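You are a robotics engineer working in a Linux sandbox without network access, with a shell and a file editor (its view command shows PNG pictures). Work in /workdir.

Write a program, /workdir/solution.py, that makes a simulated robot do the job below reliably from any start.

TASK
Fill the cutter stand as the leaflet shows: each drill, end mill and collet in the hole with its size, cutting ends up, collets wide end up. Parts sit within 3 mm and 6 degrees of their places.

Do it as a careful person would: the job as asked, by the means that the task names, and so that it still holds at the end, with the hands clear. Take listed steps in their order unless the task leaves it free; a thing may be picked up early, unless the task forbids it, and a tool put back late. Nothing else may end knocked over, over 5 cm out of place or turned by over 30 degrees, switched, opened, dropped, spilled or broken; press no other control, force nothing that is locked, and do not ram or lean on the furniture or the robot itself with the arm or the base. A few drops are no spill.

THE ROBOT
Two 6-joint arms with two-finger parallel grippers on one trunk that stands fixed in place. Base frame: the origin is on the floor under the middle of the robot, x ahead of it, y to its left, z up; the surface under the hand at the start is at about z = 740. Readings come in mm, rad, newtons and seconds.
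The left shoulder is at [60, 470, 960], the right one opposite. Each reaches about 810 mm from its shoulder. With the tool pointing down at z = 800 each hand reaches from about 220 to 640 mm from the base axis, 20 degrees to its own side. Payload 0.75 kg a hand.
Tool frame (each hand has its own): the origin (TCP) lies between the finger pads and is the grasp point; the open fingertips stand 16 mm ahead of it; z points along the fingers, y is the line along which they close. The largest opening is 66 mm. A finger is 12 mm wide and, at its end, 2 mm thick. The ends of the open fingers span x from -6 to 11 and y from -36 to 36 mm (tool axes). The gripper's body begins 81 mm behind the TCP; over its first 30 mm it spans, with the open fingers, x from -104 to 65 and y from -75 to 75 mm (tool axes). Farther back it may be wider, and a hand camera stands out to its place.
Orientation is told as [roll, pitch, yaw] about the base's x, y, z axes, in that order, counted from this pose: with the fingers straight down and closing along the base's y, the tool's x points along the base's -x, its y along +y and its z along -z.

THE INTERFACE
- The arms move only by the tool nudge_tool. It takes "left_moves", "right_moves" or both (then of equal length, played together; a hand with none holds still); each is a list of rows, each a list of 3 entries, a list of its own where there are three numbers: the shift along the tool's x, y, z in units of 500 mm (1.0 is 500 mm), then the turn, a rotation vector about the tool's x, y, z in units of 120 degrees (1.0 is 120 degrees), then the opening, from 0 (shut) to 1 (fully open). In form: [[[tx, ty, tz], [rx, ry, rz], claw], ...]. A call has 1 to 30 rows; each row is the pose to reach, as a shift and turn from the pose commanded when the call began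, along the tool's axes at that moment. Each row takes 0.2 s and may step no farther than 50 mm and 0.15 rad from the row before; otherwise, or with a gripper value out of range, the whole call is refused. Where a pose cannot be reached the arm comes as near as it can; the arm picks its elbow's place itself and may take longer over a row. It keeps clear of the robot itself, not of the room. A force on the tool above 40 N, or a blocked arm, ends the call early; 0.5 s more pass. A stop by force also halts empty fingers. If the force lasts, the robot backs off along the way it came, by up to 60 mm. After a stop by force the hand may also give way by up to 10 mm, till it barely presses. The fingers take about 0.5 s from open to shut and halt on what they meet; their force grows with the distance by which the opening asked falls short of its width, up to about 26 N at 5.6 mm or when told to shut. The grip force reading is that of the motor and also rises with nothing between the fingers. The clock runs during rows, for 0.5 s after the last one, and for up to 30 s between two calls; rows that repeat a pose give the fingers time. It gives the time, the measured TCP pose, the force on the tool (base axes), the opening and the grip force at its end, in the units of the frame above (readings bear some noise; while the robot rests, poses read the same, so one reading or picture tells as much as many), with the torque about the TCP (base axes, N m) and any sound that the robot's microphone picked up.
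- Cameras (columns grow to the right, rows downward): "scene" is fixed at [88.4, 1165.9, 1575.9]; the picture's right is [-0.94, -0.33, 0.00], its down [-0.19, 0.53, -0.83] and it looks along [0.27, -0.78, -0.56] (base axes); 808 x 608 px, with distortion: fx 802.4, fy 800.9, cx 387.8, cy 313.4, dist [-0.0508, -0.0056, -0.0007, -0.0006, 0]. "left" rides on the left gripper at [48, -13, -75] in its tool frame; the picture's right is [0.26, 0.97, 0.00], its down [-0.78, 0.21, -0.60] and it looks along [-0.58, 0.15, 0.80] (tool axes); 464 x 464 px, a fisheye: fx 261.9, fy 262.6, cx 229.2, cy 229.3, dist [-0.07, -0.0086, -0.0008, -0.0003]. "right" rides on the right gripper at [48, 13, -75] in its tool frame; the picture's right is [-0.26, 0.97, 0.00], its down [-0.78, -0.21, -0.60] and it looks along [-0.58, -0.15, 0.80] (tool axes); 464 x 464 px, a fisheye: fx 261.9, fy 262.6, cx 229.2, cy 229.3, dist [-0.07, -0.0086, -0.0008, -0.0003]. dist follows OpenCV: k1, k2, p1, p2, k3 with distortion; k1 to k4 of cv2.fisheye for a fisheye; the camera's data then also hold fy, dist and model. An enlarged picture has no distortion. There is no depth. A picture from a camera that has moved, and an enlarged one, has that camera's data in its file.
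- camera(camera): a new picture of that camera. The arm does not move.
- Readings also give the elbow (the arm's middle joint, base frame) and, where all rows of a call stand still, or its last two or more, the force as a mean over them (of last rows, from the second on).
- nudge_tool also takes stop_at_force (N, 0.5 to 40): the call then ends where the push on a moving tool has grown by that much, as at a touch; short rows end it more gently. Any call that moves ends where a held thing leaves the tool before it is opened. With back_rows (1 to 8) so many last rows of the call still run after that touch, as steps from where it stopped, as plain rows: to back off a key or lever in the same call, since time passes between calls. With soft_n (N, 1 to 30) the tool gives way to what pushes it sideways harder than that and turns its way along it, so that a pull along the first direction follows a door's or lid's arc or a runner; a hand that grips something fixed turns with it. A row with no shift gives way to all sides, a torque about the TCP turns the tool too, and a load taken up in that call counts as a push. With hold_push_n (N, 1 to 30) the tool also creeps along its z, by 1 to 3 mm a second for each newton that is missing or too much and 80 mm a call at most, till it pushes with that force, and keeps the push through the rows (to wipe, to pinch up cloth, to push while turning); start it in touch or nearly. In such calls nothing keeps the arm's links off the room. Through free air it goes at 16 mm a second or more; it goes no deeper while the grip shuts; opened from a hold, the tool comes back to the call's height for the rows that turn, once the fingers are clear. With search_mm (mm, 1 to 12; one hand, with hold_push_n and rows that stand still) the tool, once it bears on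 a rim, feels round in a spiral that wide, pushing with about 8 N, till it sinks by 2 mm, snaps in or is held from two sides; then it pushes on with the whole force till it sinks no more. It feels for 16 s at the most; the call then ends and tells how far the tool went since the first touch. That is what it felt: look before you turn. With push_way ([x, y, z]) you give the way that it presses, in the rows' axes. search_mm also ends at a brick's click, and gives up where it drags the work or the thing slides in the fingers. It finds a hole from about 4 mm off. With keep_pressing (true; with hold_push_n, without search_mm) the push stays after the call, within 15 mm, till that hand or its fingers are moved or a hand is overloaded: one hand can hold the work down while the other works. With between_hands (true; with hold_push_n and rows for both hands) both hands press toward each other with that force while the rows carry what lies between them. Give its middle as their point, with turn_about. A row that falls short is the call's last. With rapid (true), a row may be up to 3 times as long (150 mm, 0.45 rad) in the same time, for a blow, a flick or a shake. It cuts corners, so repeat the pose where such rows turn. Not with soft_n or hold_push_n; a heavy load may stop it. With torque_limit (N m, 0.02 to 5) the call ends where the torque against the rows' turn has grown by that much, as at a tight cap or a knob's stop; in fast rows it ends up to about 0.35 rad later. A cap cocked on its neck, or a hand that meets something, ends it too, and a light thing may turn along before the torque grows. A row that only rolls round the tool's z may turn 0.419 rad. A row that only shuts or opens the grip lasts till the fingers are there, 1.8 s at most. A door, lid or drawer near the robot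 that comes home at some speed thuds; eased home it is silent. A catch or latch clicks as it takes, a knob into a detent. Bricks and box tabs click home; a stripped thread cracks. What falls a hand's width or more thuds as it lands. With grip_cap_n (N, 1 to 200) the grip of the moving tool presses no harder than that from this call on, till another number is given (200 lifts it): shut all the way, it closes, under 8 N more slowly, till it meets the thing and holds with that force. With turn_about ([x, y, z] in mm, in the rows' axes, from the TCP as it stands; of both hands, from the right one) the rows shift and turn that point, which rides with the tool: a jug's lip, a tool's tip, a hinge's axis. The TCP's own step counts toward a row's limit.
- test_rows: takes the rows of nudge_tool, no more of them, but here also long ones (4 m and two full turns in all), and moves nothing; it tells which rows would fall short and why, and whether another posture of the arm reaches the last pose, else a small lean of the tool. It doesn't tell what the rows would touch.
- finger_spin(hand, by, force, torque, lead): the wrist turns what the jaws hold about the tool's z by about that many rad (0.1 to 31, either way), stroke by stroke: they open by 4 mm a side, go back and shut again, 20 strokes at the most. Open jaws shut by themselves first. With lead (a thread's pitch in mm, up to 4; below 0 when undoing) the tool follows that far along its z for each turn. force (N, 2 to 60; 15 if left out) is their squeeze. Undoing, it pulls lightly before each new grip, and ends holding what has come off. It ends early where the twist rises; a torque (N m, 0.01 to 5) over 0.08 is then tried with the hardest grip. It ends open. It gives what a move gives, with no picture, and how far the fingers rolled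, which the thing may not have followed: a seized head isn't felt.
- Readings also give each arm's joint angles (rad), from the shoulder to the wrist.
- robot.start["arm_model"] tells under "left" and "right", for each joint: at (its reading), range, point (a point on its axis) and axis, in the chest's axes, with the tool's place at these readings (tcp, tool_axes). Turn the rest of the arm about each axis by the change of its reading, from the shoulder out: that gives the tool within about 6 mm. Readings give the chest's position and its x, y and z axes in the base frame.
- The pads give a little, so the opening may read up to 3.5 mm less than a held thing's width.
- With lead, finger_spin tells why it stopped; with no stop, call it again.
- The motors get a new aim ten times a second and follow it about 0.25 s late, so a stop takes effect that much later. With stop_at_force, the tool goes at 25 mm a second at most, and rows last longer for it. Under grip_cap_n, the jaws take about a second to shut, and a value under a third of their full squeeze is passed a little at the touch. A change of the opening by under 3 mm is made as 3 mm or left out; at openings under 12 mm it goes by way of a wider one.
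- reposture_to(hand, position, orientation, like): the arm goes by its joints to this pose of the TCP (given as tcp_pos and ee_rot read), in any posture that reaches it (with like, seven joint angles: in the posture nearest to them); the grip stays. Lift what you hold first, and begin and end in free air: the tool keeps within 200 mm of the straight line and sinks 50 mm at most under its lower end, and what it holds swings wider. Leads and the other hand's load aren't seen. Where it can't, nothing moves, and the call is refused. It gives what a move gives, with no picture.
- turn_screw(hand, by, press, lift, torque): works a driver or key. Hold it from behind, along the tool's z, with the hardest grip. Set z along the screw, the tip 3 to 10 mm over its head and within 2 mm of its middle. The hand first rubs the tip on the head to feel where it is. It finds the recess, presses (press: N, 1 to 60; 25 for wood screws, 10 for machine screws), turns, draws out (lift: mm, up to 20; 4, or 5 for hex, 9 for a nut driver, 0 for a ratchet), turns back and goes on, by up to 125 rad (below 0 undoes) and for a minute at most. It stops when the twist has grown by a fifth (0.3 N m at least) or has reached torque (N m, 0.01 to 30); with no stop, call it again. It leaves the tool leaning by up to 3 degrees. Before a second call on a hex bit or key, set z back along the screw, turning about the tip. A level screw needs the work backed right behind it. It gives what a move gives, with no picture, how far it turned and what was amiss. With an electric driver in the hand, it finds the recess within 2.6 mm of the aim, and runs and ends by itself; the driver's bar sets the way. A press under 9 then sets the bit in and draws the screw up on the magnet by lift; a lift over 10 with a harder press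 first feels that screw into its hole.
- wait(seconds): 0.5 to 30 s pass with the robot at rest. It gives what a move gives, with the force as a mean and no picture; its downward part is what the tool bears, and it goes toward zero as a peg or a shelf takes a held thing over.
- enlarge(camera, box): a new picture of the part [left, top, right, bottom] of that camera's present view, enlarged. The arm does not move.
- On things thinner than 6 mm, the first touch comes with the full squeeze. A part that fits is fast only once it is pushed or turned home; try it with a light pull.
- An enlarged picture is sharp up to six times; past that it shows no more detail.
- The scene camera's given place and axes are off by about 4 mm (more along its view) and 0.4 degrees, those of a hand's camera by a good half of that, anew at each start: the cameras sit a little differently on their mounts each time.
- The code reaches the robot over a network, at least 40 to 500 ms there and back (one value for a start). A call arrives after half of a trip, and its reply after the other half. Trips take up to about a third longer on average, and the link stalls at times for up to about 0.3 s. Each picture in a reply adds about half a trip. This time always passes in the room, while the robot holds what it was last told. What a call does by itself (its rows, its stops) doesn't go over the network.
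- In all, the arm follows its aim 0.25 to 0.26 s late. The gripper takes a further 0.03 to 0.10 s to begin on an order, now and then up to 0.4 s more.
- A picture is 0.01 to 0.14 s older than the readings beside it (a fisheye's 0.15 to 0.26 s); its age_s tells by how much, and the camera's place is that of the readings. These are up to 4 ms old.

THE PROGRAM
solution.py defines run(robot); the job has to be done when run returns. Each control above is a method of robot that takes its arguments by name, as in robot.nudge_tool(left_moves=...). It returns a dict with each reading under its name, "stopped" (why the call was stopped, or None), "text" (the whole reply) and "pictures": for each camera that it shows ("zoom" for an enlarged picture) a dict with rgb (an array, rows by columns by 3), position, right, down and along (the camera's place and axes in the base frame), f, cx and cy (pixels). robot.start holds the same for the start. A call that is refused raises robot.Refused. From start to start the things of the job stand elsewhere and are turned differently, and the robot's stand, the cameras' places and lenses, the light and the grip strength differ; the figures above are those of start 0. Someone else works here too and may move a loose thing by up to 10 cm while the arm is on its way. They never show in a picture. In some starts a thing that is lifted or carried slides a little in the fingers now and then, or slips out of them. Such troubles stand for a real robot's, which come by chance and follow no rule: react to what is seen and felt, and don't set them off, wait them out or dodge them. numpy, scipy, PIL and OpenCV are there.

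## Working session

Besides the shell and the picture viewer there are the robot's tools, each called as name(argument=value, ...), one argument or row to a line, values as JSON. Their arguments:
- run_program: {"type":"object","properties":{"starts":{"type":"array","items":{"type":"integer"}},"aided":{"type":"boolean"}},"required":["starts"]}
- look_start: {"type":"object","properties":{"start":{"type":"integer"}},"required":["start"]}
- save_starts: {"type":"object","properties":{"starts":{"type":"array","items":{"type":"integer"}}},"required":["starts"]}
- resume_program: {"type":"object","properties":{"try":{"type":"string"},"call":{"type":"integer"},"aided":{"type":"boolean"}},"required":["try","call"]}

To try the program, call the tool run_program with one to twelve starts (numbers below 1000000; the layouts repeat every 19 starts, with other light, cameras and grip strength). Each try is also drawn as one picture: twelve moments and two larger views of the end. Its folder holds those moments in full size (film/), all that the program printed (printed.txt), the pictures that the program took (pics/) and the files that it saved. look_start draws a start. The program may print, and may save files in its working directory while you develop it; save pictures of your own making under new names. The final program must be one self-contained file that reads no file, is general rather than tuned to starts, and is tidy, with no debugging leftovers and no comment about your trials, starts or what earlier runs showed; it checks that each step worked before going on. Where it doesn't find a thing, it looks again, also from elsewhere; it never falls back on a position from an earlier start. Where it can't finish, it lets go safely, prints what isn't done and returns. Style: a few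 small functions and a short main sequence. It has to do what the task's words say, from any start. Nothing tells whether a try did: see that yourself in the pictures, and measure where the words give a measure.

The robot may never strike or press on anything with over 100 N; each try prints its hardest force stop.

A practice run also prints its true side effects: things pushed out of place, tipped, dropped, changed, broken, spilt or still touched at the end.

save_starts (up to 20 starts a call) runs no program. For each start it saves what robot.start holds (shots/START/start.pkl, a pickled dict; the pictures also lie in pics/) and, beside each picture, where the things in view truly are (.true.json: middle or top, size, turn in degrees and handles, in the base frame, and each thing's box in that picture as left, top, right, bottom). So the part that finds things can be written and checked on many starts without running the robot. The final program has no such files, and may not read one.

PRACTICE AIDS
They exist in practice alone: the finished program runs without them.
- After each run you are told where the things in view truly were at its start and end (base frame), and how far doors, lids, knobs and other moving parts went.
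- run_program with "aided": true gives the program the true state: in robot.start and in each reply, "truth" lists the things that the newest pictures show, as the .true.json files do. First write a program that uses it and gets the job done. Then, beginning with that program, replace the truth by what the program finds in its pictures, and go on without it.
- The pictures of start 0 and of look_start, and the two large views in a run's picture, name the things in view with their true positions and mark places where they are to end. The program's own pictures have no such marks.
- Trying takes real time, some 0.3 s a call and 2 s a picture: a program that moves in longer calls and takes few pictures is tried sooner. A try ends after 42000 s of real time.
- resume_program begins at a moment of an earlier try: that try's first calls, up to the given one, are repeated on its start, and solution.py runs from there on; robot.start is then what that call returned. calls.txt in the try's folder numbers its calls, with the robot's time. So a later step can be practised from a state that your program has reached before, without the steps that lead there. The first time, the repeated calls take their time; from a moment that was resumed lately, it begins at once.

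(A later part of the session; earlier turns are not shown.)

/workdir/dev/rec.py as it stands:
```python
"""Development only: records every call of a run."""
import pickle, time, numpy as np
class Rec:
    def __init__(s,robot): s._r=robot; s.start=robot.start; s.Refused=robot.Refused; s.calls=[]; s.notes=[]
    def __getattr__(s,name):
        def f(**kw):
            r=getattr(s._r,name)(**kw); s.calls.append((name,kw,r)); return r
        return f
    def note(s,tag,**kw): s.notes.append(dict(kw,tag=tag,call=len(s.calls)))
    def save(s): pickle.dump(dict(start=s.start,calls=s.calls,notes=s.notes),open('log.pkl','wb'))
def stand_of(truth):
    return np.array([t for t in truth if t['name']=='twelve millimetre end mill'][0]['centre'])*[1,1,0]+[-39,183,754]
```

```bash
cd /workdir && cat src/56_survey.py src/58_checks.py src/50_plan.py src/55_setup.py
```

```text
# ---------------------------------------------------------------- looking for the parts

# Places to look at: the drills' rack, then the whole mat
SPOTS = np.array([[-40, 230], [-40, 335]] + [[x, y] for y in (-320, -200, -70, 100, 300) for x in (50, -110)], float)
TABLE_SPOTS = np.array([[x, y] for y in (-480, 480) for x in (70, -35, -140)], float)


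def view_pose(arm, spot):
    """The best pose for looking down on a spot, and its rating."""
    yaw, tilt, far = choices(np.arange(-60, 61, 20), np.arange(0, 51, 10), [230, 280])
    R = facing(yaw, tilt)
    T = pose(R, np.append(spot, 18) - far[:, None] * (R @ [-0.05, 0, 1]) - R @ arm.eye()[:3, 3])
    room = np.minimum(joint_room(arm.solve(T)) / 0.15, arm.clearance(T, arm.balls()) / 30 - 1)
    score = np.minimum(room, 1) - tilt / 100 - np.abs(yaw) / 300 + far / 500
    return T[score.argmax()], score.max()


def box_round(ends, margin):
    return (ends[:, None] + margin * np.vstack([np.eye(3), -np.eye(3)])).reshape(-1, 3)


def explained(view, point, parts):
    """Whether what shows at a point is one of these parts."""
    sight = np.linspace(view.place[:3, 3], at_height(view, point, 0), 150)
    return any(rod_distance(sight, p.ends, p.radius).min() < 2 for p in parts if p.ends is not None)


def on_sight(arm, point, height):
    """Where the hand camera's line of sight through a point comes down to a height above what lies under it."""
    eye = (arm.tool() @ arm.eye())[:3, 3]
    sight = eye + np.linspace(0, (eye[2] - TABLE) / (eye - point)[2], 1000)[:, None] * (point - eye)
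    return sight[np.argmax(sight[:, 2] < floor_under(sight) + height)]


def identify_collet(arm, top):
    """Tell from a close picture which collet stands here and which end is up, and note its place."""
    view = arm.zoom(box_round(top[None], 17), 40)
    for top, bore, _ in find_bores(view, top, 5, 0.35)[:1]:
        wide_end_up = slit_depth(view, top, bore) > 0.01
        size = bore if wide_end_up else bore + 0.5
        part = min((p for p in arm.parts if p.kind == COLLET), key=lambda p: abs(p.size - size))
        if not part.seated:
            part.ends = part.lying(top - part.length * EZ, EZ) if wide_end_up else part.lying(top, -EZ)
            return part


def locate_fallen(arm, middle, reach):
    """The score and the ends of a collet that lies on its side within reach of a point."""
    return find_fallen(arm.zoom(box_round(middle[None], 20 + reach), 40), middle, reach, 0.4)


def resting_ends(arm, view, ends, part):
    """The true ends of a cutter that is seen at these: in a rack's grooves, or as low as other things let it lie."""
    racked = at_height(view, ends, 11.8 + 0.707 * part.size)
    line, in_groove = np.linspace(*racked, 60), np.abs(racked[:, 1:2] - GROOVES).max(0).min() < 6
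    if in_groove and any(all(within(line, rail).any() for rail in rails) for rails in RAILS.values()):
        return racked
    heights = np.transpose(choices(*[part.radius + np.arange(TABLE, 70, 1.4)] * 2))
    tries = at_height(view, ends, heights[..., None])
    lines = np.linspace(tries[:, 0], tries[:, 1], 40, axis=1)
    gaps = [lines[..., 2] - floor_under(lines) + 0.7]
    gaps += [rod_distance(lines, ends, radius) + 2 for ends, radius in arm.obstacles(part) if axis_of(ends)[2] < 0.9]
    return tries[np.argmin(heights.mean(1) + 20 * np.maximum(part.radius - np.min(gaps, axis=(0, 2)), 0))]


def identify_cutter(arm, bar):
    """Tell from a close picture, by its colour, length and width, which cutter a bar is, and note its place."""
    unseen = 70 - np.linalg.norm(np.diff(bar.ends, axis=0))  # from afar, thin flutes blend into the mat
    view = arm.zoom(box_round(bar.ends, max(unseen, 16)))
    bar = trace_bar(view, bar.ends.mean(0), axis_of(bar.ends))
    if bar is None or not bar.whole:
        return None
    on_board = within(at_height(view, bar.ends, 0), MAT).all()
    too_long, too_wide = (-1, -1) if on_board else (5, 3)  # on the table, its shadow adds to its size
    places = {p: resting_ends(arm, view, bar.ends, p) for p in arm.parts
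              if p.kind == (MILL if bar.gold else DRILL) and not p.seated and (on_board or p.is_lost)}

    def misfit(part):
        length = np.linalg.norm(np.diff(places[part], axis=0))
        width = bar.width * length / np.linalg.norm(np.diff(bar.ends, axis=0))
        return np.hypot((length - too_long - part.length) / 2, (width - too_wide - part.size) / 1.5)

    part = min(places, key=misfit, default=None)
    if part and misfit(part) < (3 if on_board else 5):
        axis = axis_of(places[part])
        part.ends = part.lying(places[part][0] + (too_long + 1) / 2 * axis, axis)
        return part


def look_at(arms, spot, known):
    """Look down on a spot and note the loose parts there; those that are in the set `known` are passed over."""
    arm = max(arms, key=lambda a: view_pose(a, spot)[1])
    arm.other.park()
    arm.grip(MAX_OPENING)
    arm.go(view_pose(arm, spot)[0], margin=30)
    view = arm.look()
    arm.learn(view, least=4)
    for top, _, _ in find_bores(view, np.append(spot, LENGTHS[COLLET, 6]), 150, 0.8):
        if not explained(view, top, known):
            met = on_sight(arm, top, top[2])
            on_mat = within(top - 4 * EX, BOARD) and not within(met, STEPS, -6)  # one may overhang the back edge
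            known |= {identify_collet(arm, top if on_mat else met)} - {None}
    for bar in find_bars(view, np.append(spot, 18), 170):
        new = [not explained(view, point, known) for point in np.linspace(*bar.ends, 7)]
        if bar.whole and sum(new) > 3:
            known |= {identify_cutter(arm, bar)} - {None}
    return arm, view


def look_for_fallen(arm, view, spot, known, part):
    """See whether a lump of steel in a view is the missing collet, lying on its side."""
    for point in find_lumps(view, np.append(spot, 12), 130):
        if part.ends is None and not explained(view, point, known):
            score, ends = locate_fallen(arm, on_sight(arm, point, 12), 12)
            part.ends = ends if score > 0.44 else None


def search(arms, wanted, spots):
    """Look at one spot after the other till all the wanted parts are found."""
    known = {p for p in arms[0].parts if p.seated}
    for spot in spots:
        if all(p.ends is not None for p in wanted):
            return
        try:
            arm, view = look_at(arms, spot, known)
            if [p.kind for p in wanted] == [COLLET]:
                look_for_fallen(arm, view, spot, known, *wanted)
        except FAILURES as failure:
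            print(f"Could not look at a spot: {failure}")


# ---------------------------------------------------------------- checks

IN_HAND_SPREAD = [1.2, 0.015, 1.3, 0.035, 1.5]


def is_empty(arm):
    """Whether fingers that were told to shut have nothing between them."""
    return arm.reading("finger_gap") < 1.5


def check_place(arm, part, T):
    """From above the pose T for taking a part, see that it is still there, and just where."""
    view = arm.look()
    if part.kind == COLLET and part.stance:
        found = find_bores(view, max(part.ends, key=EZ.dot), 12, 0.5)
        if found and identify_collet(arm, found[0][0]) is part:
            return
    elif part.kind == COLLET:
        score, ends = locate_fallen(arm, part.ends.mean(0), 6)
        if score > 0.3 and axis_of(ends) @ axis_of(part.ends) > 0.9:
            part.ends = ends
            return
    else:
        fit = ShankFit(part, apply(inverse(T), part.ends), [2, 0.02, 0.7, 0.01, 2])
        if fit.use_sides(view.told_in(T), (2, 25), 5) > 0.45 and fit.use_outer_rim(view.told_in(T), 7) > 0.55:
            part.ends = apply(T, fit.ends())
            return
    found_here_again = part.lost_at is not None and np.linalg.norm(part.ends.mean(0)[:2] - part.lost_at) < 3
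    if not found_here_again:
        part.lose()
        raise Trouble(f"the {part} is not where it was")


def check_held(arm):
    if is_empty(arm):
        raise Trouble(f"the {arm.held} has left the fingers")


def shank_view(arm):
    """A close picture of the held cutter's shank, told in the tool's frame."""
    shank = apply(arm.tool(), arm.grasp[0] + np.outer([-8, 30], axis_of(arm.grasp)))
    view = arm.zoom(box_round(shank, arm.held.radius + 4))
    return view.told_in(view.tool)


def measure_shank(view, part, grasp):
    """A held cutter's ends in the tool's frame; None if its shank is not made out."""
    fit = ShankFit(part, grasp, IN_HAND_SPREAD)
    length = min(30, fit.reach - 9)
    fit.use_sides(view, (length / 3, length), 4.5)
    for leeway in (2.5, 1.2):
        if not fit.use_first_rim(view, 0.65 * length):
            return None
        strength = fit.use_sides(view, (2, length), leeway)
    return fit.ends() if strength > 0.35 else None


def measure_collet(view, grasp):
    """A held collet's ends in the tool's frame, from where along its axis its rings show."""
    field = edge_field(view.rgb)

    def match(ends):
        rings = collet_edges(view.place[:3, 3], ends)[:len(COLLET_RINGS), 1:-1]
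        places, weights = pieces(view.pixels(rings)[..., ::-1])
        return (field[tuple(places.T)] @ weights).real

    return max((grasp - slide * axis_of(grasp) for slide in np.arange(-5, 14, 0.25)), key=match)


def check_grasp(arm):
    """See that the part is still held, and measure how it lies in the fingers; if in doubt, from elsewhere too."""
    for shift in ([-6, 0, 14], [6, 0, 14], None):
        view, before = arm.look(), arm.grasp
        arm.learn(view, least=2)
        check_held(arm)
        if arm.held.kind == COLLET:
            ends = measure_collet(view.told_in(view.tool), before)
        else:
            ends = measure_shank(shank_view(arm), arm.held, before)
        if ends is not None:
            arm.grasp = ends
        if shift is None or ends is not None and np.linalg.norm(ends[0] - before[0]) < 3.5:
            return
        arm.slide(shifted(arm.tool(), shift))


def has_swivelled(arm):
    """Whether a cutter that should be part way into its hole has turned in the fingers instead."""
    if arm.held.kind == COLLET:
        return False
    fit = ShankFit(arm.held, arm.grasp, IN_HAND_SPREAD)
    fit.use_sides(shank_view(arm), (15, min(35, fit.reach - 7)), 4.5)
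    return axis_of(fit.ends()) @ axis_of(arm.grasp) < np.cos(0.18)


def shows_seated(arm, part):
    """Whether the hand's camera shows a part standing in its hole."""
    view, home = arm.look(), part.home()
    if part.kind == COLLET:
        found = find_bores(arm.zoom(box_round(home[1:], 17), 40), home[1], 4, 0.35)
        return any(abs(bore - part.size) < 1 for _, bore, _ in found)
    if part.kind == MILL:
        flutes = np.linspace(home[1] - 13 * EZ, home[1] - 3 * EZ, 10)[:, None] + np.outer(np.linspace(-2, 2, 9), EY)
        return metal(view, flutes)[1].mean() > 0.4
    fit = ShankFit(part, apply(inverse(view.tool), [part.hole, home[1]]), [0.8, 0.015, 0.8, 0.015, 0.1])
    return fit.use_sides(view.told_in(view.tool), (2, 40), 2.5) > 0.64


def check_seat(arm, part):
    """From beside a part's hole, and if in doubt from higher up, see whether it stands there."""
    part.seated = shows_seated(arm, part)
    if not part.seated:
        arm.slide(shifted(arm.tool(), 20 * EZ))
        part.seated = shows_seated(arm, part)
    part.ends = part.home() if part.seated else None


def look_in_hole(arms, part):
    """See whether a lost part has ended up in its hole."""
    standing = Part(part.kind, part.size, part.home())
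    _, T, arm = best((*put_pose(arm, part, g, standing.ends)[::-1], arm) for arm in arms for g in grasps(standing))
    arm.other.park()
    arm.grip(release_opening(part))
    arm.go(drawn_back(T, 50))
    check_seat(arm, part)


def find_again(arms, part):
    """Look for a part where it was last known, and from there outward."""
    middle = np.zeros(2) if part.lost_at is None else part.lost_at
    spots = np.vstack([SPOTS, SPOTS + [25, 50], TABLE_SPOTS, middle])
    spots = spots[np.argsort(np.linalg.norm(spots - middle, axis=1))]
    if part.kind != COLLET:
        search(arms, [part], spots[:3])
    if part.ends is None and np.linalg.norm(middle - part.hole[:2]) < 30:
        look_in_hole(arms, part)
    search(arms, [part], spots)


# ---------------------------------------------------------------- choosing grasps and poses

def grasp_of(part, reach, lean, ahead=5.0):
    """A part's ends in the tool's frame: held `reach` from its foot, the fingers leaning toward the foot."""
    axis = -np.array([np.cos(np.radians(lean)), 0, np.sin(np.radians(lean))])
    return part.lying(ahead * EZ - reach * axis, axis)


def frame_of(ends, side):
    x = axis_of(ends)
    z = unit(np.cross(x, side))
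    return pose(np.array([x, np.cross(z, x), z]).T, ends[0])


def holding(ends, grasp, spin):
    """The tool poses at which a part so grasped has these ends; spin (degrees) turns the hand round it."""
    axis = axis_of(ends)
    side = EY if abs(axis[2]) > 0.9 else np.cross(EZ, axis)
    return frame_of(ends, side) @ pose(turn(EX, np.radians(spin)), np.zeros(3)) @ inverse(frame_of(grasp, EY))


def rating(arm, stages, opening, enough, but=None):
    """Above 0 where the arm can take all the poses of a move; 1 with room to spare in joints and around."""
    score = np.min([joint_room(arm.solve(T)) for T in stages], axis=0) / 0.2
    fit = np.flatnonzero(score > 0)
    if len(fit):
        balls = hand_balls(arm.sign, round(opening))
        gap = np.min([arm.clearance(T[fit], balls, but) for T in stages], axis=0) / enough - 0.15
        score[fit] = np.minimum(np.minimum(score[fit], gap), 1) + 0.05 * np.clip(np.minimum(score[fit], gap), 0, 2)
    for stop in arm.stops:
        score[(score > 0) & (np.abs(stages[0] - stop)[:, :3] < [0.2, 0.2, 0.2, 45]).all((1, 2))] *= 0.5
    return score


def pick_opening(part):
    return 2 * part.radius + (20 if part.kind == COLLET and not part.stance else 13)


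def release_opening(part):
    return 2 * part.radius + (8 if part.kind == COLLET else 11)


def pick_pose(arm, part, grasp, but=None):
    """The best pose for taking a part with this grasp, and its rating."""
    spin = np.arange(-120, 121, 10.0) if part.stance else np.arange(-30, 31, 5.0)
    T = holding(part.ends, grasp, spin)
    score = rating(arm, [T, shifted(T, 15 * EZ), shifted(T, 40 * EZ)], pick_opening(part), 4.0, but or part)
    score -= np.abs(spin) * (0.0005 if part.stance else 0.008)
    return T[score.argmax()], score.max()


def put_pose(arm, part, grasp, ends):
    """The best pose for standing a part so grasped at these ends, and its rating."""
    spin = np.arange(-90, 91, 5.0)
    T = holding(ends, grasp, spin)
    stages = [T, shifted(T, (HOLE_DEPTH[part.kind] + 14) * EZ), drawn_back(T, 35)]
    score = rating(arm, stages, release_opening(part), 4.0 if part.kind == COLLET else 8.0, part)
    score -= np.abs(spin) * 0.001
    return T[score.argmax()], score.max()


def grasps(part):
    """Grasps with which a part can be stood in its hole."""
    if part.kind == COLLET and part.stance:
        return [grasp_of(part, 31, lean) for lean in (80, 70, 60, 50, 40)]
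    if part.kind == COLLET:
        return [grasp_of(part, 26, lean, ahead) for lean in (36, 44, 52) for ahead in (8, 11)]
    reaches = (44, 50, 56, 62, 70) if part.kind == DRILL else part.length * np.array([0.915, 0.86, 0.8])
    return [grasp_of(part, reach, lean) for reach in reaches for lean in (24, 28, 32, 36, 42)]


def passing_grasps(part, ahead):
    """Grasps for moving a part; on a cutter they leave room for the other hand."""
    if part.kind == COLLET and part.stance < 0:
        return [grasp_of(part, 18.5, lean, ahead) for lean in ((-46,) if ahead < 11 else (-46, -70, -90, -115))]
    if part.kind == COLLET:
        return grasps(part) + [grasp_of(part, 25, lean, ahead) for lean in (-32, -12, 8, 22) if not part.stance]
    if part.kind == MILL:
        return [grasp_of(part, part.length / 2 + along, lean, ahead)
                for along in (-3, -1, 1, 3) for lean in (0, -10, -20, -30)]
    return [grasp_of(part, max(part.length / 2 + 6, 72) + along, lean, ahead)
            for along in (0, 4, 8) for lean in (20, 10, 0, -10)]


def hand_gaps(giver, taker, grasp, turns):
    """The room between the two hands on one part, for each turn (degrees) of the taker round it.

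    Fingers that open along the same line could push each other off the part, so they need more.
    """
    T = holding(giver.grasp, grasp, turns)
    balls = hand_balls(taker.sign, round(pick_opening(giver.held)))
    theirs = hand_balls(giver.sign, round(release_opening(giver.held)))
    stages = T, drawn_back(T, 20), shifted(T, 20 * EZ)
    gaps = np.min([ball_gap(apply(P, balls[:, :3]), balls[:, 3], theirs).min(-1) for P in stages], axis=0)
    return gaps - 4 * T[:, 1, 1] ** 2


def best_offer(giver, taker):
    """The best rating and grasp with which the other hand can take a held cutter and stand it in its hole."""
    part, turns = giver.held, np.arange(0, 360, 30.0)
    return best((min(put_pose(taker, part, g, part.home())[1], hand_gaps(giver, taker, g, turns).max() / 8 - 0.2), g)
                for g in grasps(part))


def meeting(giver, taker, grasp):
    """The giver's pose, and the taker's as seen from the giver, for handing a part over low above the mat."""
    spin = np.arange(0, 360, 15.0)
    offers = holding(giver.grasp, grasp, spin)
    gaps = np.clip(hand_gaps(giver, taker, grasp, spin) / 8 - 0.2, -1, 1)
    middle = np.clip((giver.root(giver.errors) + taker.root(taker.errors))[1, 3] / 2, -100, 100)
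    yaw, tilt, roll, x, y, z = choices(giver.sign * np.arange(-110, -19, 15), np.arange(30, 91, 15),
                                       np.arange(-120, 121, 20), [-120], middle + np.array([-60, 0]), [140, 190])
    G = pose(facing(yaw, tilt, roll), np.c_[x, y, z])
    T = G[:, None] @ offers[gaps > 0]
    rooms = [np.minimum(joint_room(arm.solve(P)), joint_room(arm.solve(drawn_back(P, 60))))
             for arm, P in ((giver, G[:, None]), (taker, T))]
    score = np.minimum(np.minimum(*rooms) / 0.3, gaps[gaps > 0]) - (np.abs(roll) / 600 + z / 500)[:, None]
    for i, k in zip(*np.unravel_index(np.argsort(-score, axis=None)[:300], score.shape)):
        if min(rooms[0][i, 0], rooms[1][i, k]) > 0 and all(
                arm.clearance(np.array([P, drawn_back(P, 60)]), arm.balls()).min() > 28
                for arm, P in ((giver, G[i]), (taker, T[i, k]))):
            return G[i], offers[gaps > 0][k]
    raise Trouble("the hands cannot meet")


# ---------------------------------------------------------------- getting to know the place

def locate_board(robot, arms):
    """Find the board in the scene camera's pictures; while the arms hide much of it, turn them and look again."""
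    views = []
    for inward in (0, 0.8, -0.7):
        for arm in arms:
            arm.swing([arm.rest_joints(inward)])
        picture = robot.camera(camera="scene")["pictures"]["scene"]
        views.append(View(picture, camera_pose(picture)))
        score, stand = find_board(views)
        if score > 0.6:
            break
    if score < 0.3:
        raise Trouble("the board is not to be seen")
    for arm in arms:
        arm.swing([arm.rest_joints()])
        arm.base = inverse(stand)


def label_view(arm, visited):
    """A pose that looks at the stand from a posture as unlike the visited ones as can be."""
    yaw, tilt, roll, y, height = choices(np.arange(-70, 71, 20), [-20, 0, 20, 40], [-30, 0, 30],
                                         [-70, 0, 70], [120, 180])
    R = facing(yaw, tilt, roll)
    sight = R @ [0.05, 0, 1]
    T = pose(R, np.c_[0 * y - 20, y, 0 * y + 36] + sight / np.minimum(sight[:, 2:], -0.3) * height[:, None])
    q = arm.solve(T)
    fit = (joint_room(q) > 0.15) & (T[:, 0, 3] < 20) & (np.abs(q[:, 3]) < 1.7) & (np.abs(q[:, 5]) < 2.2)
    fit[fit] = arm.clearance(T[fit], arm.balls()) > 45
    if not fit.any():
        raise Trouble(f"the stand is out of the {arm.side} hand's reach")
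    if visited:
        worth = np.linalg.norm((q[:, None] - visited) * [2, 2, 1, 1, 1, 0.7], axis=2).min(1)
    else:
        worth = 0.2 * height - np.abs(tilt - 10) - np.abs(roll) - 0.3 * np.abs(yaw) - 0.1 * np.abs(y)
    return T[fit][worth[fit].argmax()]


def calibrate(arm):
    """Learn from the stand's labels where the hand truly is when the motors tell a pose."""
    visited = []
    while len(arm.sightings) < 9 and len(visited) < 20:
        T = label_view(arm, visited)
        visited.append(arm.solve(T))
        try:
            arm.go(T, margin=40)
        except Trouble as trouble:
            print(f"Leaving out a view of the stand: {trouble}")
            continue
        view = arm.look()
        if not (len(arm.sightings) > 2 and arm.learn(view, (8, 3), 5)):
            arm.learn(view, (40, 8, 3), 6)
    if len(arm.sightings) < 6:
        raise Trouble(f"the {arm.side} hand cannot read the stand's labels")
```

```bash
cd /workdir && ls runs/044_start155/pics | head -100; ls runs/044_start155/pics | wc -l; head -120 runs/044_start155/calls.txt | cut -c1-160; cat dev/pp.py; cat dev/replay.py
```

```text
000_left.json
000_left.png
000_right.json
000_right.png
000_scene.json
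000_scene.png
004_scene.json
004_scene.png
011_left.json
011_left.png
016_left.json
016_left.png
021_left.json
021_left.png
025_left.json
025_left.png
030_left.json
030_left.png
034_left.json
034_left.png
039_left.json
039_left.png
043_left.json
043_left.png
047_left.json
047_left.png
053_right.json
053_right.png
058_right.json
058_right.png
063_right.json
063_right.png
067_right.json
067_right.png
071_right.json
071_right.png
075_right.json
075_right.png
078_right.json
078_right.png
082_right.json
082_right.png
087_right.json
087_right.png
095_left.json
095_left.png
096_zoom.json
096_zoom.png
097_zoom.json
097_zoom.png
098_zoom.json
098_zoom.png
099_zoom.json
099_zoom.png
100_zoom.json
100_zoom.png
101_zoom.json
101_zoom.png
102_zoom.json
102_zoom.png
107_left.json
107_left.png
113_right.json
113_right.png
114_zoom.json
114_zoom.png
115_zoom.json
115_zoom.png
116_zoom.json
116_zoom.png
117_zoom.json
117_zoom.png
118_zoom.json
118_zoom.png
119_zoom.json
119_zoom.png
120_zoom.json
120_zoom.png
121_zoom.json
121_zoom.png
122_zoom.json
122_zoom.png
123_zoom.json
123_zoom.png
124_zoom.json
124_zoom.png
125_zoom.json
125_zoom.png
131_right.json
131_right.png
132_zoom.json
132_zoom.png
133_zoom.json
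133_zoom.png
134_zoom.json
134_zoom.png
135_zoom.json
135_zoom.png
136_zoom.json
136_zoom.png
354
1 4.6 s nudge_tool
2 8.3 s nudge_tool
3 8.4 s camera
4 12.3 s nudge_tool
5 14.3 s nudge_tool
6 19.7 s nudge_tool
7 20.8 s wait
8 20.9 s camera
9 27.8 s nudge_tool
10 30.2 s nudge_tool
11 31.2 s wait
12 31.3 s camera
13 38.2 s nudge_tool
14 41.8 s nudge_tool
15 42.9 s wait
16 43.1 s camera
17 50.0 s nudge_tool
18 51.1 s wait
19 51.1 s camera
20 57.9 s nudge_tool
21 59.5 s nudge_tool
22 60.5 s wait
23 60.6 s camera
24 65.8 s nudge_tool
25 66.8 s wait
26 66.9 s camera
27 73.7 s nudge_tool
28 75.8 s nudge_tool
29 76.9 s wait
30 77.0 s camera
31 83.1 s nudge_tool
32 84.2 s wait
33 84.2 s camera
34 91.0 s nudge_tool
35 92.1 s wait
36 92.1 s camera
37 98.9 s nudge_tool
38 105.3 s nudge_tool
39 106.5 s wait
40 106.6 s camera
41 113.5 s nudge_tool
42 115.3 s nudge_tool
43 116.3 s wait
44 116.4 s camera
45 123.3 s nudge_tool
46 126.7 s nudge_tool
47 127.7 s wait
48 127.8 s camera
49 134.1 s nudge_tool
50 135.2 s wait
51 135.3 s camera
52 142.0 s nudge_tool
53 143.1 s wait
54 143.1 s camera
55 148.5 s nudge_tool
56 149.6 s wait
57 149.6 s camera
58 154.0 s nudge_tool
59 155.0 s wait
60 155.1 s camera
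61 160.2 s nudge_tool
62 161.3 s wait
63 161.3 s camera
64 168.3 s nudge_tool
65 169.8 s nudge_tool
66 170.9 s wait
67 170.9 s camera
68 177.7 s nudge_tool
69 178.5 s nudge_tool
70 180.5 s nudge_tool
71 181.8 s nudge_tool
72 185.7 s nudge_tool
73 186.7 s wait
74 186.8 s camera
75 187.9 s enlarge
76 188.1 s enlarge
77 188.3 s enlarge
78 188.5 s enlarge
79 188.7 s enlarge
80 189.0 s enlarge
81 189.2 s enlarge
82 190.8 s nudge_tool
83 193.6 s nudge_tool
84 194.6 s wait
85 194.7 s camera
86 198.8 s nudge_tool
87 200.2 s nudge_tool
88 204.4 s nudge_tool
89 205.4 s wait
90 205.5 s camera
91 206.0 s enlarge
92 206.2 s enlarge
93 206.3 s enlarge
94 207.3 s enlarge
95 207.5 s enlarge
96 207.7 s enlarge
97 207.9 s enlarge
98 208.9 s enlarge
99 209.1 s enlarge
100 209.3 s enlarge
101 209.5 s enlarge
102 210.5 s enlarge
103 212.7 s nudge_tool
104 214.1 s nudge_tool
105 217.9 s nudge_tool
106 219.0 s wait
107 219.1 s camera
108 219.6 s enlarge
109 219.8 s enlarge
110 220.6 s enlarge
111 220.8 s enlarge
112 222.1 s enlarge
113 223.3 s enlarge
114 223.6 s enlarge
115 223.8 s enlarge
116 225.0 s enlarge
117 225.2 s enlarge
118 227.4 s nudge_tool
119 228.8 s nudge_tool
120 233.6 s nudge_tool
"""usage: pp.py run first last  - montage of a try's own pictures"""
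import sys,glob,cv2,os; sys.path.insert(0,'/workdir/dev')
from mont import mont
r,a,b=sys.argv[1],int(sys.argv[2]),int(sys.argv[3])
fs=[f for f in sorted(glob.glob(f'/workdir/runs/{r}/pics/*.png'),key=lambda f:int(os.path.basename(f).split('_')[0])) if a<=int(os.path.basename(f).split('_')[0])<=b]
mont([cv2.imread(f)[:,:,::-1] for f in fs],min(len(fs),4),'a',(420,420),[os.path.basename(f)[:-4] for f in fs])
"""Replays a logged run through core (as long as the calls come in the same order)."""
import sys; sys.path.insert(0,'/workdir/dev')
import core,pickle,numpy as np,glob
from core import *
from mont import *
np.set_printoptions(precision=2,suppress=True,linewidth=200)
def load(r): return pickle.load(open(glob.glob(f'/workdir/runs/{r}*/log.pkl')[0] if '_' not in r else f'/workdir/runs/{r}/log.pkl','rb'))
class End(BaseException): pass
class Fake:
    class Refused(Exception): pass
    def __init__(s,L,upto): s.start=L['start']; s.calls=L['calls'][:upto]; s.i=0
    def __getattr__(s,name):
        def f(**kw):
            if s.i>=len(s.calls) or s.calls[s.i][0]!=name: raise End
            s.i+=1; return s.calls[s.i-1][2]
        return f
def replay(r,upto):
    L=load(r); robot=Fake(L,upto); got={}
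    f=core.fill_stand
    def g(robot,arms,parts): got.update(arms=arms,P={(p.kind,p.size):p for p in parts}); f(robot,arms,parts)
    core.fill_stand=g
    try: core.run(robot)
    except End: pass
    core.fill_stand=f; print('replayed',robot.i)
    return got['arms'],got['P']
def view(n):
    v=View(n['lens'],n['place']); v.tool,v.opening,v.tint=n['tool'],n['opening'],n['tint']; return v
```

```bash
cd /workdir && python3 dev/pp.py 044_start155 113 136 && ls v
```

```text
a.png
b.png
m0.png
m1.png
m2.png
```

View /workdir/v/a.png

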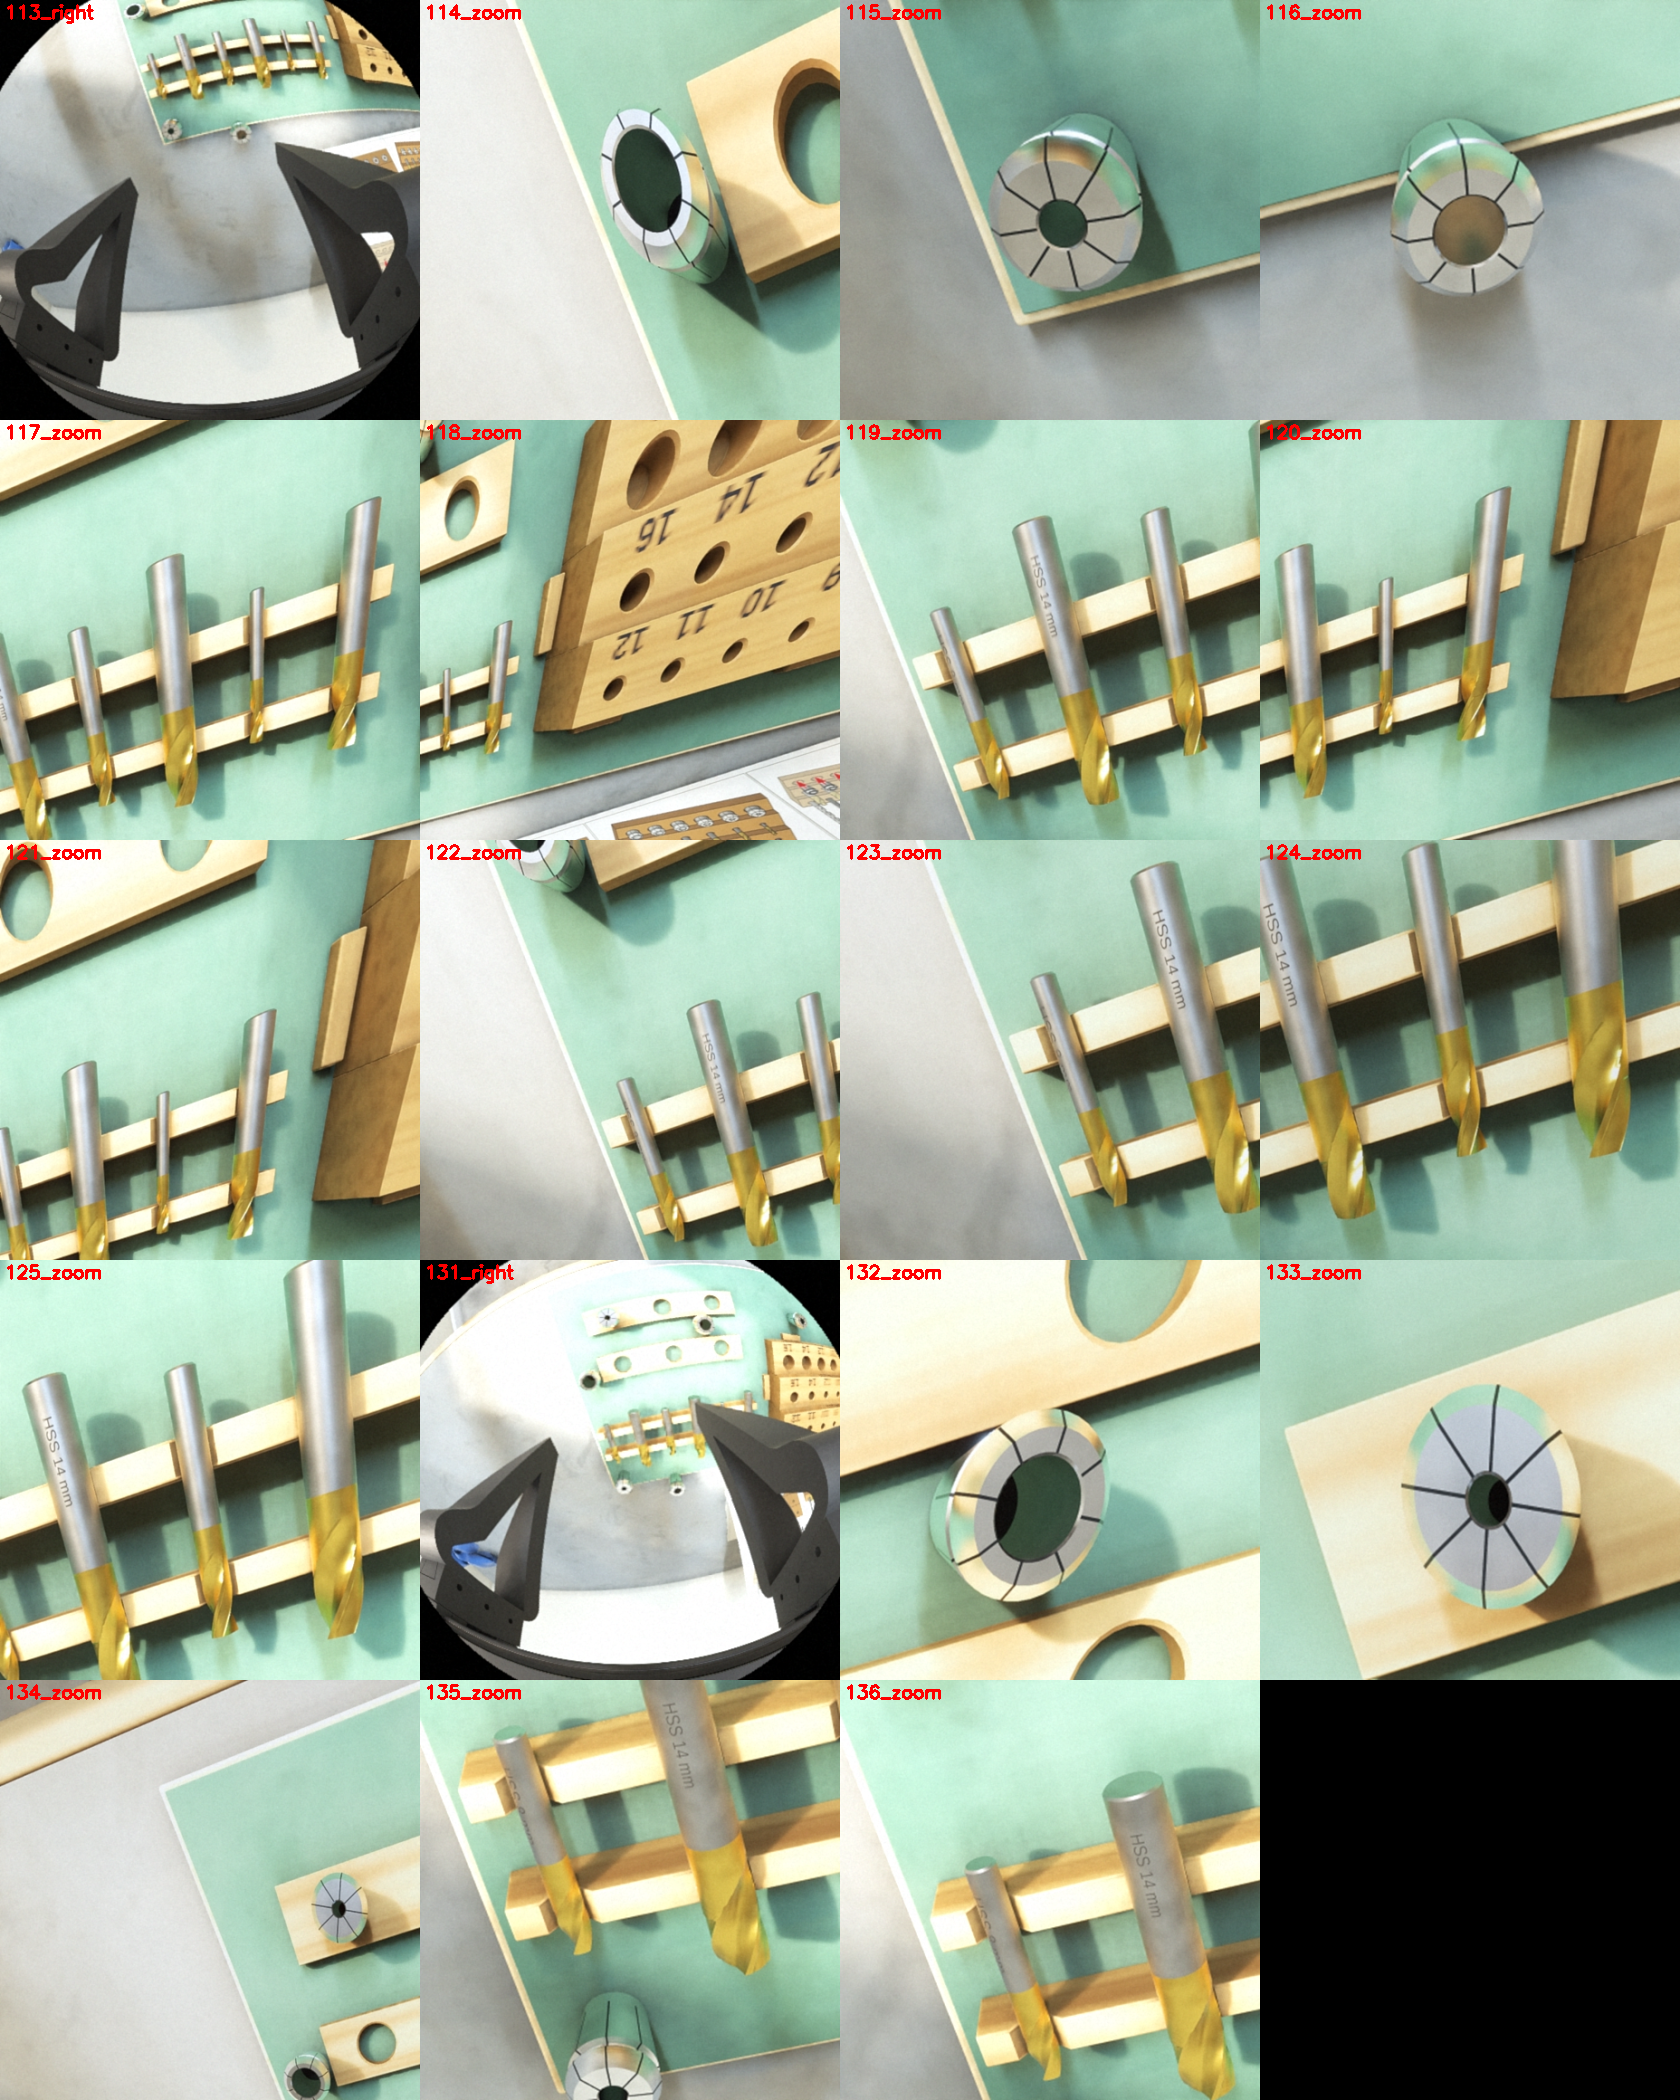

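```bash
cd /workdir && cat dev/sol_spy.py | head -30; wc -l dev/sol_spy.py; cat dev/build.py; cat dev/spy.py; ls dev; cat runs/044_start155/pics/123_zoom.json; cat runs/044_start155/pics/113_right.json
```

```text
import sys; sys.path.insert(0,'/workdir/dev')
from spy import spy
run=spy()
3 dev/sol_spy.py
import glob
open('/workdir/dev/core.py','w').write(''.join(open(f).read() for f in sorted(glob.glob('/workdir/src/*.py'))))
"""Development only: runs core with logging of its steps."""
import sys; sys.path.insert(0,'/workdir/dev')
import core, traceback, time, pickle
from core import *
from rec import *
np.set_printoptions(precision=1,suppress=True,linewidth=200)
W=dict(zip(range(6,17),'six seven eight nine ten eleven twelve thirteen fourteen fifteen sixteen'.split()))
def true_of(truth,p):
    n=f"{W[p.size]} millimetre {'jobber drill' if p.kind==DRILL else p.kind}"
    return next((t for t in truth or [] if t['name']==n),None)
import copy
def desc(g):
    ax=axis_of(g); t=-g[0,0]/ax[0]; return '%.0f/%.0f/%.0f'%(t,np.degrees(np.arctan2(-ax[2],-ax[0])),(g[0]+t*ax)[2])
def snapshot(arms):
    parts=arms[0].parts
    return copy.deepcopy(dict(parts=[dict(p.__dict__) for p in parts],arms=[dict({k:v for k,v in a.__dict__.items() if k not in('robot','parts','other','held','reply')},held=None if a.held is None else parts.index(a.held)) for a in arms]))
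def restore(C,robot,snap):
    parts=[C.Part(d['kind'],d['size']) for d in snap['parts']]
    for p,d in zip(parts,snap['parts']):
        p.__dict__.update(copy.deepcopy(d))
        if 'taken_from' in d: p.first_place=d['taken_from']; p.lost_at=None if isinstance(d['last_seen'],tuple) else d['last_seen']
    arms=[C.Arm(robot,s,parts) for s in('left','right')]; arms[0].other,arms[1].other=arms[::-1]
    for a,d in zip(arms,snap['arms']): a.__dict__.update(copy.deepcopy(d)); a.held=None if d['held'] is None else parts[d['held']]
    return arms,parts
def resumed(run,call,main):
    def m(C,robot,say):
        L=pickle.load(open(f'/workdir/runs/{run}/snaps.pkl','rb')); robot.start=L['start']
        arms,parts=restore(C,robot,L['snaps'][call]); arms[0].reply=arms[1].reply=robot.wait(seconds=.5)
        main(C,robot,say,arms,parts)
    return spy(m,run)
def spy(main=None,source=None):
  def run(robot):
    import importlib; importlib.reload(core); C=core
    robot=Rec(robot); out=open('out.txt','w'); t0=time.time()
    def say(*a): print(f'[{len(robot.calls)}]',*a,file=out,flush=True)
    def pr(*a): say('PRINT',*a); print(*a)
    C.print=pr
    start=pickle.load(open(f'/workdir/runs/{source}/snaps.pkl','rb'))['start'] if source else robot.start; snaps={}
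    S=stand_of(start['truth'])+[.6,0,0] if start.get('truth') else None
    def err(p,ends):
        for c in robot.calls[::-1][:3]:
            t=true_of(c[2].get('truth'),p)
            if t and S is not None: return 'err',np.array(t['centre'])-S-ends.mean(0),'dtilt %.0f'%(t['tilt']-np.degrees(np.arccos(np.clip(axis_of(ends)[2],-1,1))))
        return ()
    def hook(obj,name,after=None,before=None):
        f=getattr(obj,name)
        def g(*a,**k):
            if before: before(*a,**k)
            r=f(*a,**k)
            if after: after(r,*a,**k)
            return r
        setattr(obj,name,g)
    st={'ctx':None,'fit':[]}
    def viewed(v,arm,pic):
        robot.note('view',side=arm.side,ctx=st['ctx'],lens=pic,place=v.place,tool=v.tool,opening=v.opening,tint=v.tint,held=arm.held and (arm.held.kind,arm.held.size),grasp=arm.grasp,
                   parts={(p.kind,p.size):(p.ends,p.seated) for p in arm.parts},S=S); st['v']=v
    hook(C.Arm,'view_of',viewed)
    def learnt(r,arm,v,*a,**k):
        n=robot.notes[-1]
        if n['tag']=='view' and n['lens'] is v.lens: n['place'],n['tool']=v.place,v.tool
    hook(C.Arm,'learn',learnt)
    for name in ('calibrate','look_at','check_place','check_grasp','shows_seated','has_swivelled'):
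        hook(C,name,before=lambda *a,name=name,**k: st.update(ctx=(name,*[(x.kind,x.size) for x in a if isinstance(x,C.Part)]),fit=[]))
    hook(C.ShankFit,'use_sides',lambda r,*a: st['fit'].append(round(float(r),2))); hook(C.ShankFit,'use_outer_rim',lambda r,*a: st['fit'].append(round(float(r),2))); hook(C.ShankFit,'use_first_rim',lambda r,*a: r or st['fit'].append('norim'))
    hook(C,'trace_bar',lambda r,*a: st.update(bar=r)); hook(C,'find_bores',lambda r,*a: st.update(bores=r))
    hook(C,'calibrate',lambda r,arm: say('cal',arm.side,len(arm.sightings),arm.errors[18:21]))
    hook(C,'look_at',before=lambda arms,spot,known: say('look',spot))
    hook(C,'identify_collet',lambda p,arm,top: say('  collet',p,top[:2],[(round(b,1),round(float(s),2)) for _,b,s in st['bores']],*(err(p,p.ends) if p else ())))
    def cut(p,arm,bar):
        b=st['bar']; say('  cutter',p,bar.ends[:,:2].ravel(),b and b.whole,*(('dL %.1f dw %.1f'%(np.linalg.norm(np.diff(C.resting_ends(arm,st['v'],b.ends,p),axis=0))-p.length,b.width-p.size),*err(p,p.ends)) if p else ()))
    hook(C,'identify_cutter',cut)
    hook(C,'take',before=lambda arm,p,g: say('take',arm.side[0],p,p.ends.ravel(),desc(g)))
    hook(C,'check_place',lambda r,arm,p,T: say('  pre',st['fit'],*err(p,p.ends)))
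    hook(C,'close_on',lambda r,arm,p: say('  gap',arm.side[0],arm.reading('finger_gap')))
    hook(C,'check_grasp',before=lambda arm,*a: st.update(g=arm.grasp),after=lambda r,arm,*a: say('  held',arm.side[0],st['fit'],'foot moved',arm.grasp[0]-st['g'][0],'gap',arm.reading('finger_gap'),*err(arm.held,apply(arm.tool(),arm.grasp))))
    hook(C,'sink',lambda r,arm,*a: say('  sink',r,'stirred' if st.pop('stir',0) else '',apply(arm.tool(),arm.grasp[0])-arm.held.hole))
    hook(C.Arm,'stir',lambda *a: st.update(stir=1)); hook(C.ShankFit,'add',lambda r,f,*a: st.update(x=f.x*f.spread*[1,57,1,57,1]))
    hook(C,'has_swivelled',lambda r,arm: arm.held.kind==COLLET or say('  swivelled',r,st['fit'],st['x']))
    hook(C,'shows_seated',lambda r,arm,p: say('  seated',p,r,st['fit'],*err(p,p.home())))
    hook(C,'hand_over',before=lambda *a: say('  hand over')); hook(C,'relay_spot',lambda e,arm: say('  set down',e.ravel()))
    hook(C,'locate_fallen',lambda r,arm,pt,reach: say('  fallen? %.2f'%r[0],r[1].mean(0),'heading %.0f'%np.degrees(np.arctan2(*axis_of(r[1])[1::-1]))))
    for name in ('step_home','step_aside'): hook(C,name,before=lambda arms,p: snaps.update({len(robot.calls):snapshot(arms)}))
    def sent(*a,**k):
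        t=robot.calls[-1][2]['text']
        for line in t.split('\n'):
            if any(w in line for w in ('heard','leant','stopped in','out of reach')): say('  !!',line[:200])
    f=C.Arm.send
    def send(self,*a,**k):
        try: f(self,*a,**k)
        finally: sent()
    C.Arm.send=send
    try: (main or (lambda C,r,say: C.run(r)))(C,robot,say)
    except Exception: say(traceback.format_exc()); print('CRASH',traceback.format_exc()[-400:])
    finally: say('real time %.0f'%(time.time()-t0)); robot.save(); pickle.dump(dict(start=start,snaps=snaps),open('snaps.pkl','wb'))
  return run
__pycache__
base.py
build.py
core.py
core015.py
e1.py
e2.py
e3.py
e4.py
e5.py
e6.py
e7.py
e8.py
e9.py
e_.py
ed.py
exp.py
exp_all.py
exp_drills.py
exp_search.py
f1.py
f2.py
f3.py
f4.py
f5.py
fit1.py
fit2.py
fit3.py
geo.py
glyphs.json
held.py
l6.py
loc.py
mksnaps.py
mont.py
pp.py
rec.py
ref4.pkl
ref4b.pkl
replay.py
s7.py
shots.py
show.py
sol_spy.py
spy.py
sum.py
t1.py
t10.py
t11.py
t12.py
t13.py
t14.py
t15.py
t16.py
t17.py
t18.py
t19.py
t2.py
t20.py
t21.py
t22.py
t23.py
t24.py
t25.py
t26.py
t27.py
t28.py
t29.py
t3.py
t30.py
t31.py
t32.py
t33.py
t34.py
t35.py
t36.py
t37.py
t38.py
t39.py
t4.py
t40.py
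t41.py
t42.py
t43.py
t44.py
t45.py
t46.py
t47.py
t48.py
t49.py
t5.py
t50.py
t51.py
t52.py
t53.py
t54.py
t55.py
t56.py
t57.py
t58.py
t6.py
t60.py
t61.py
t62.py
t63.py
t64.py
t65.py
t66.py
t7.py
t70.pkl
t70.py
t71.py
t72.py
t73.py
t74.py
t8.py
t80.py
t81.py
t82.py
t83.py
t84.py
t85.py
t86.py
t87.py
t9.py
trk.py
{"position": [498.6, -290.0, 1052.4], "right": [0.2981, 0.9545, -0.0036], "down": [0.7691, -0.238, 0.5932], "along": [0.5654, -0.1796, -0.805], "f": 817.3, "cx": 475.2, "cy": 819.6, "age_s": 0.203}{"position": [498.4, -290.1, 1052.0], "right": [0.2981, 0.9545, -0.0043], "down": [0.7699, -0.2378, 0.5923], "along": [0.5643, -0.18, -0.8057], "f": 261.9, "cx": 229.2, "cy": 229.3, "fy": 262.6, "dist": [-0.07, -0.0086, -0.0008, -0.0003], "model": "fisheye", "age_s": 0.186}
```

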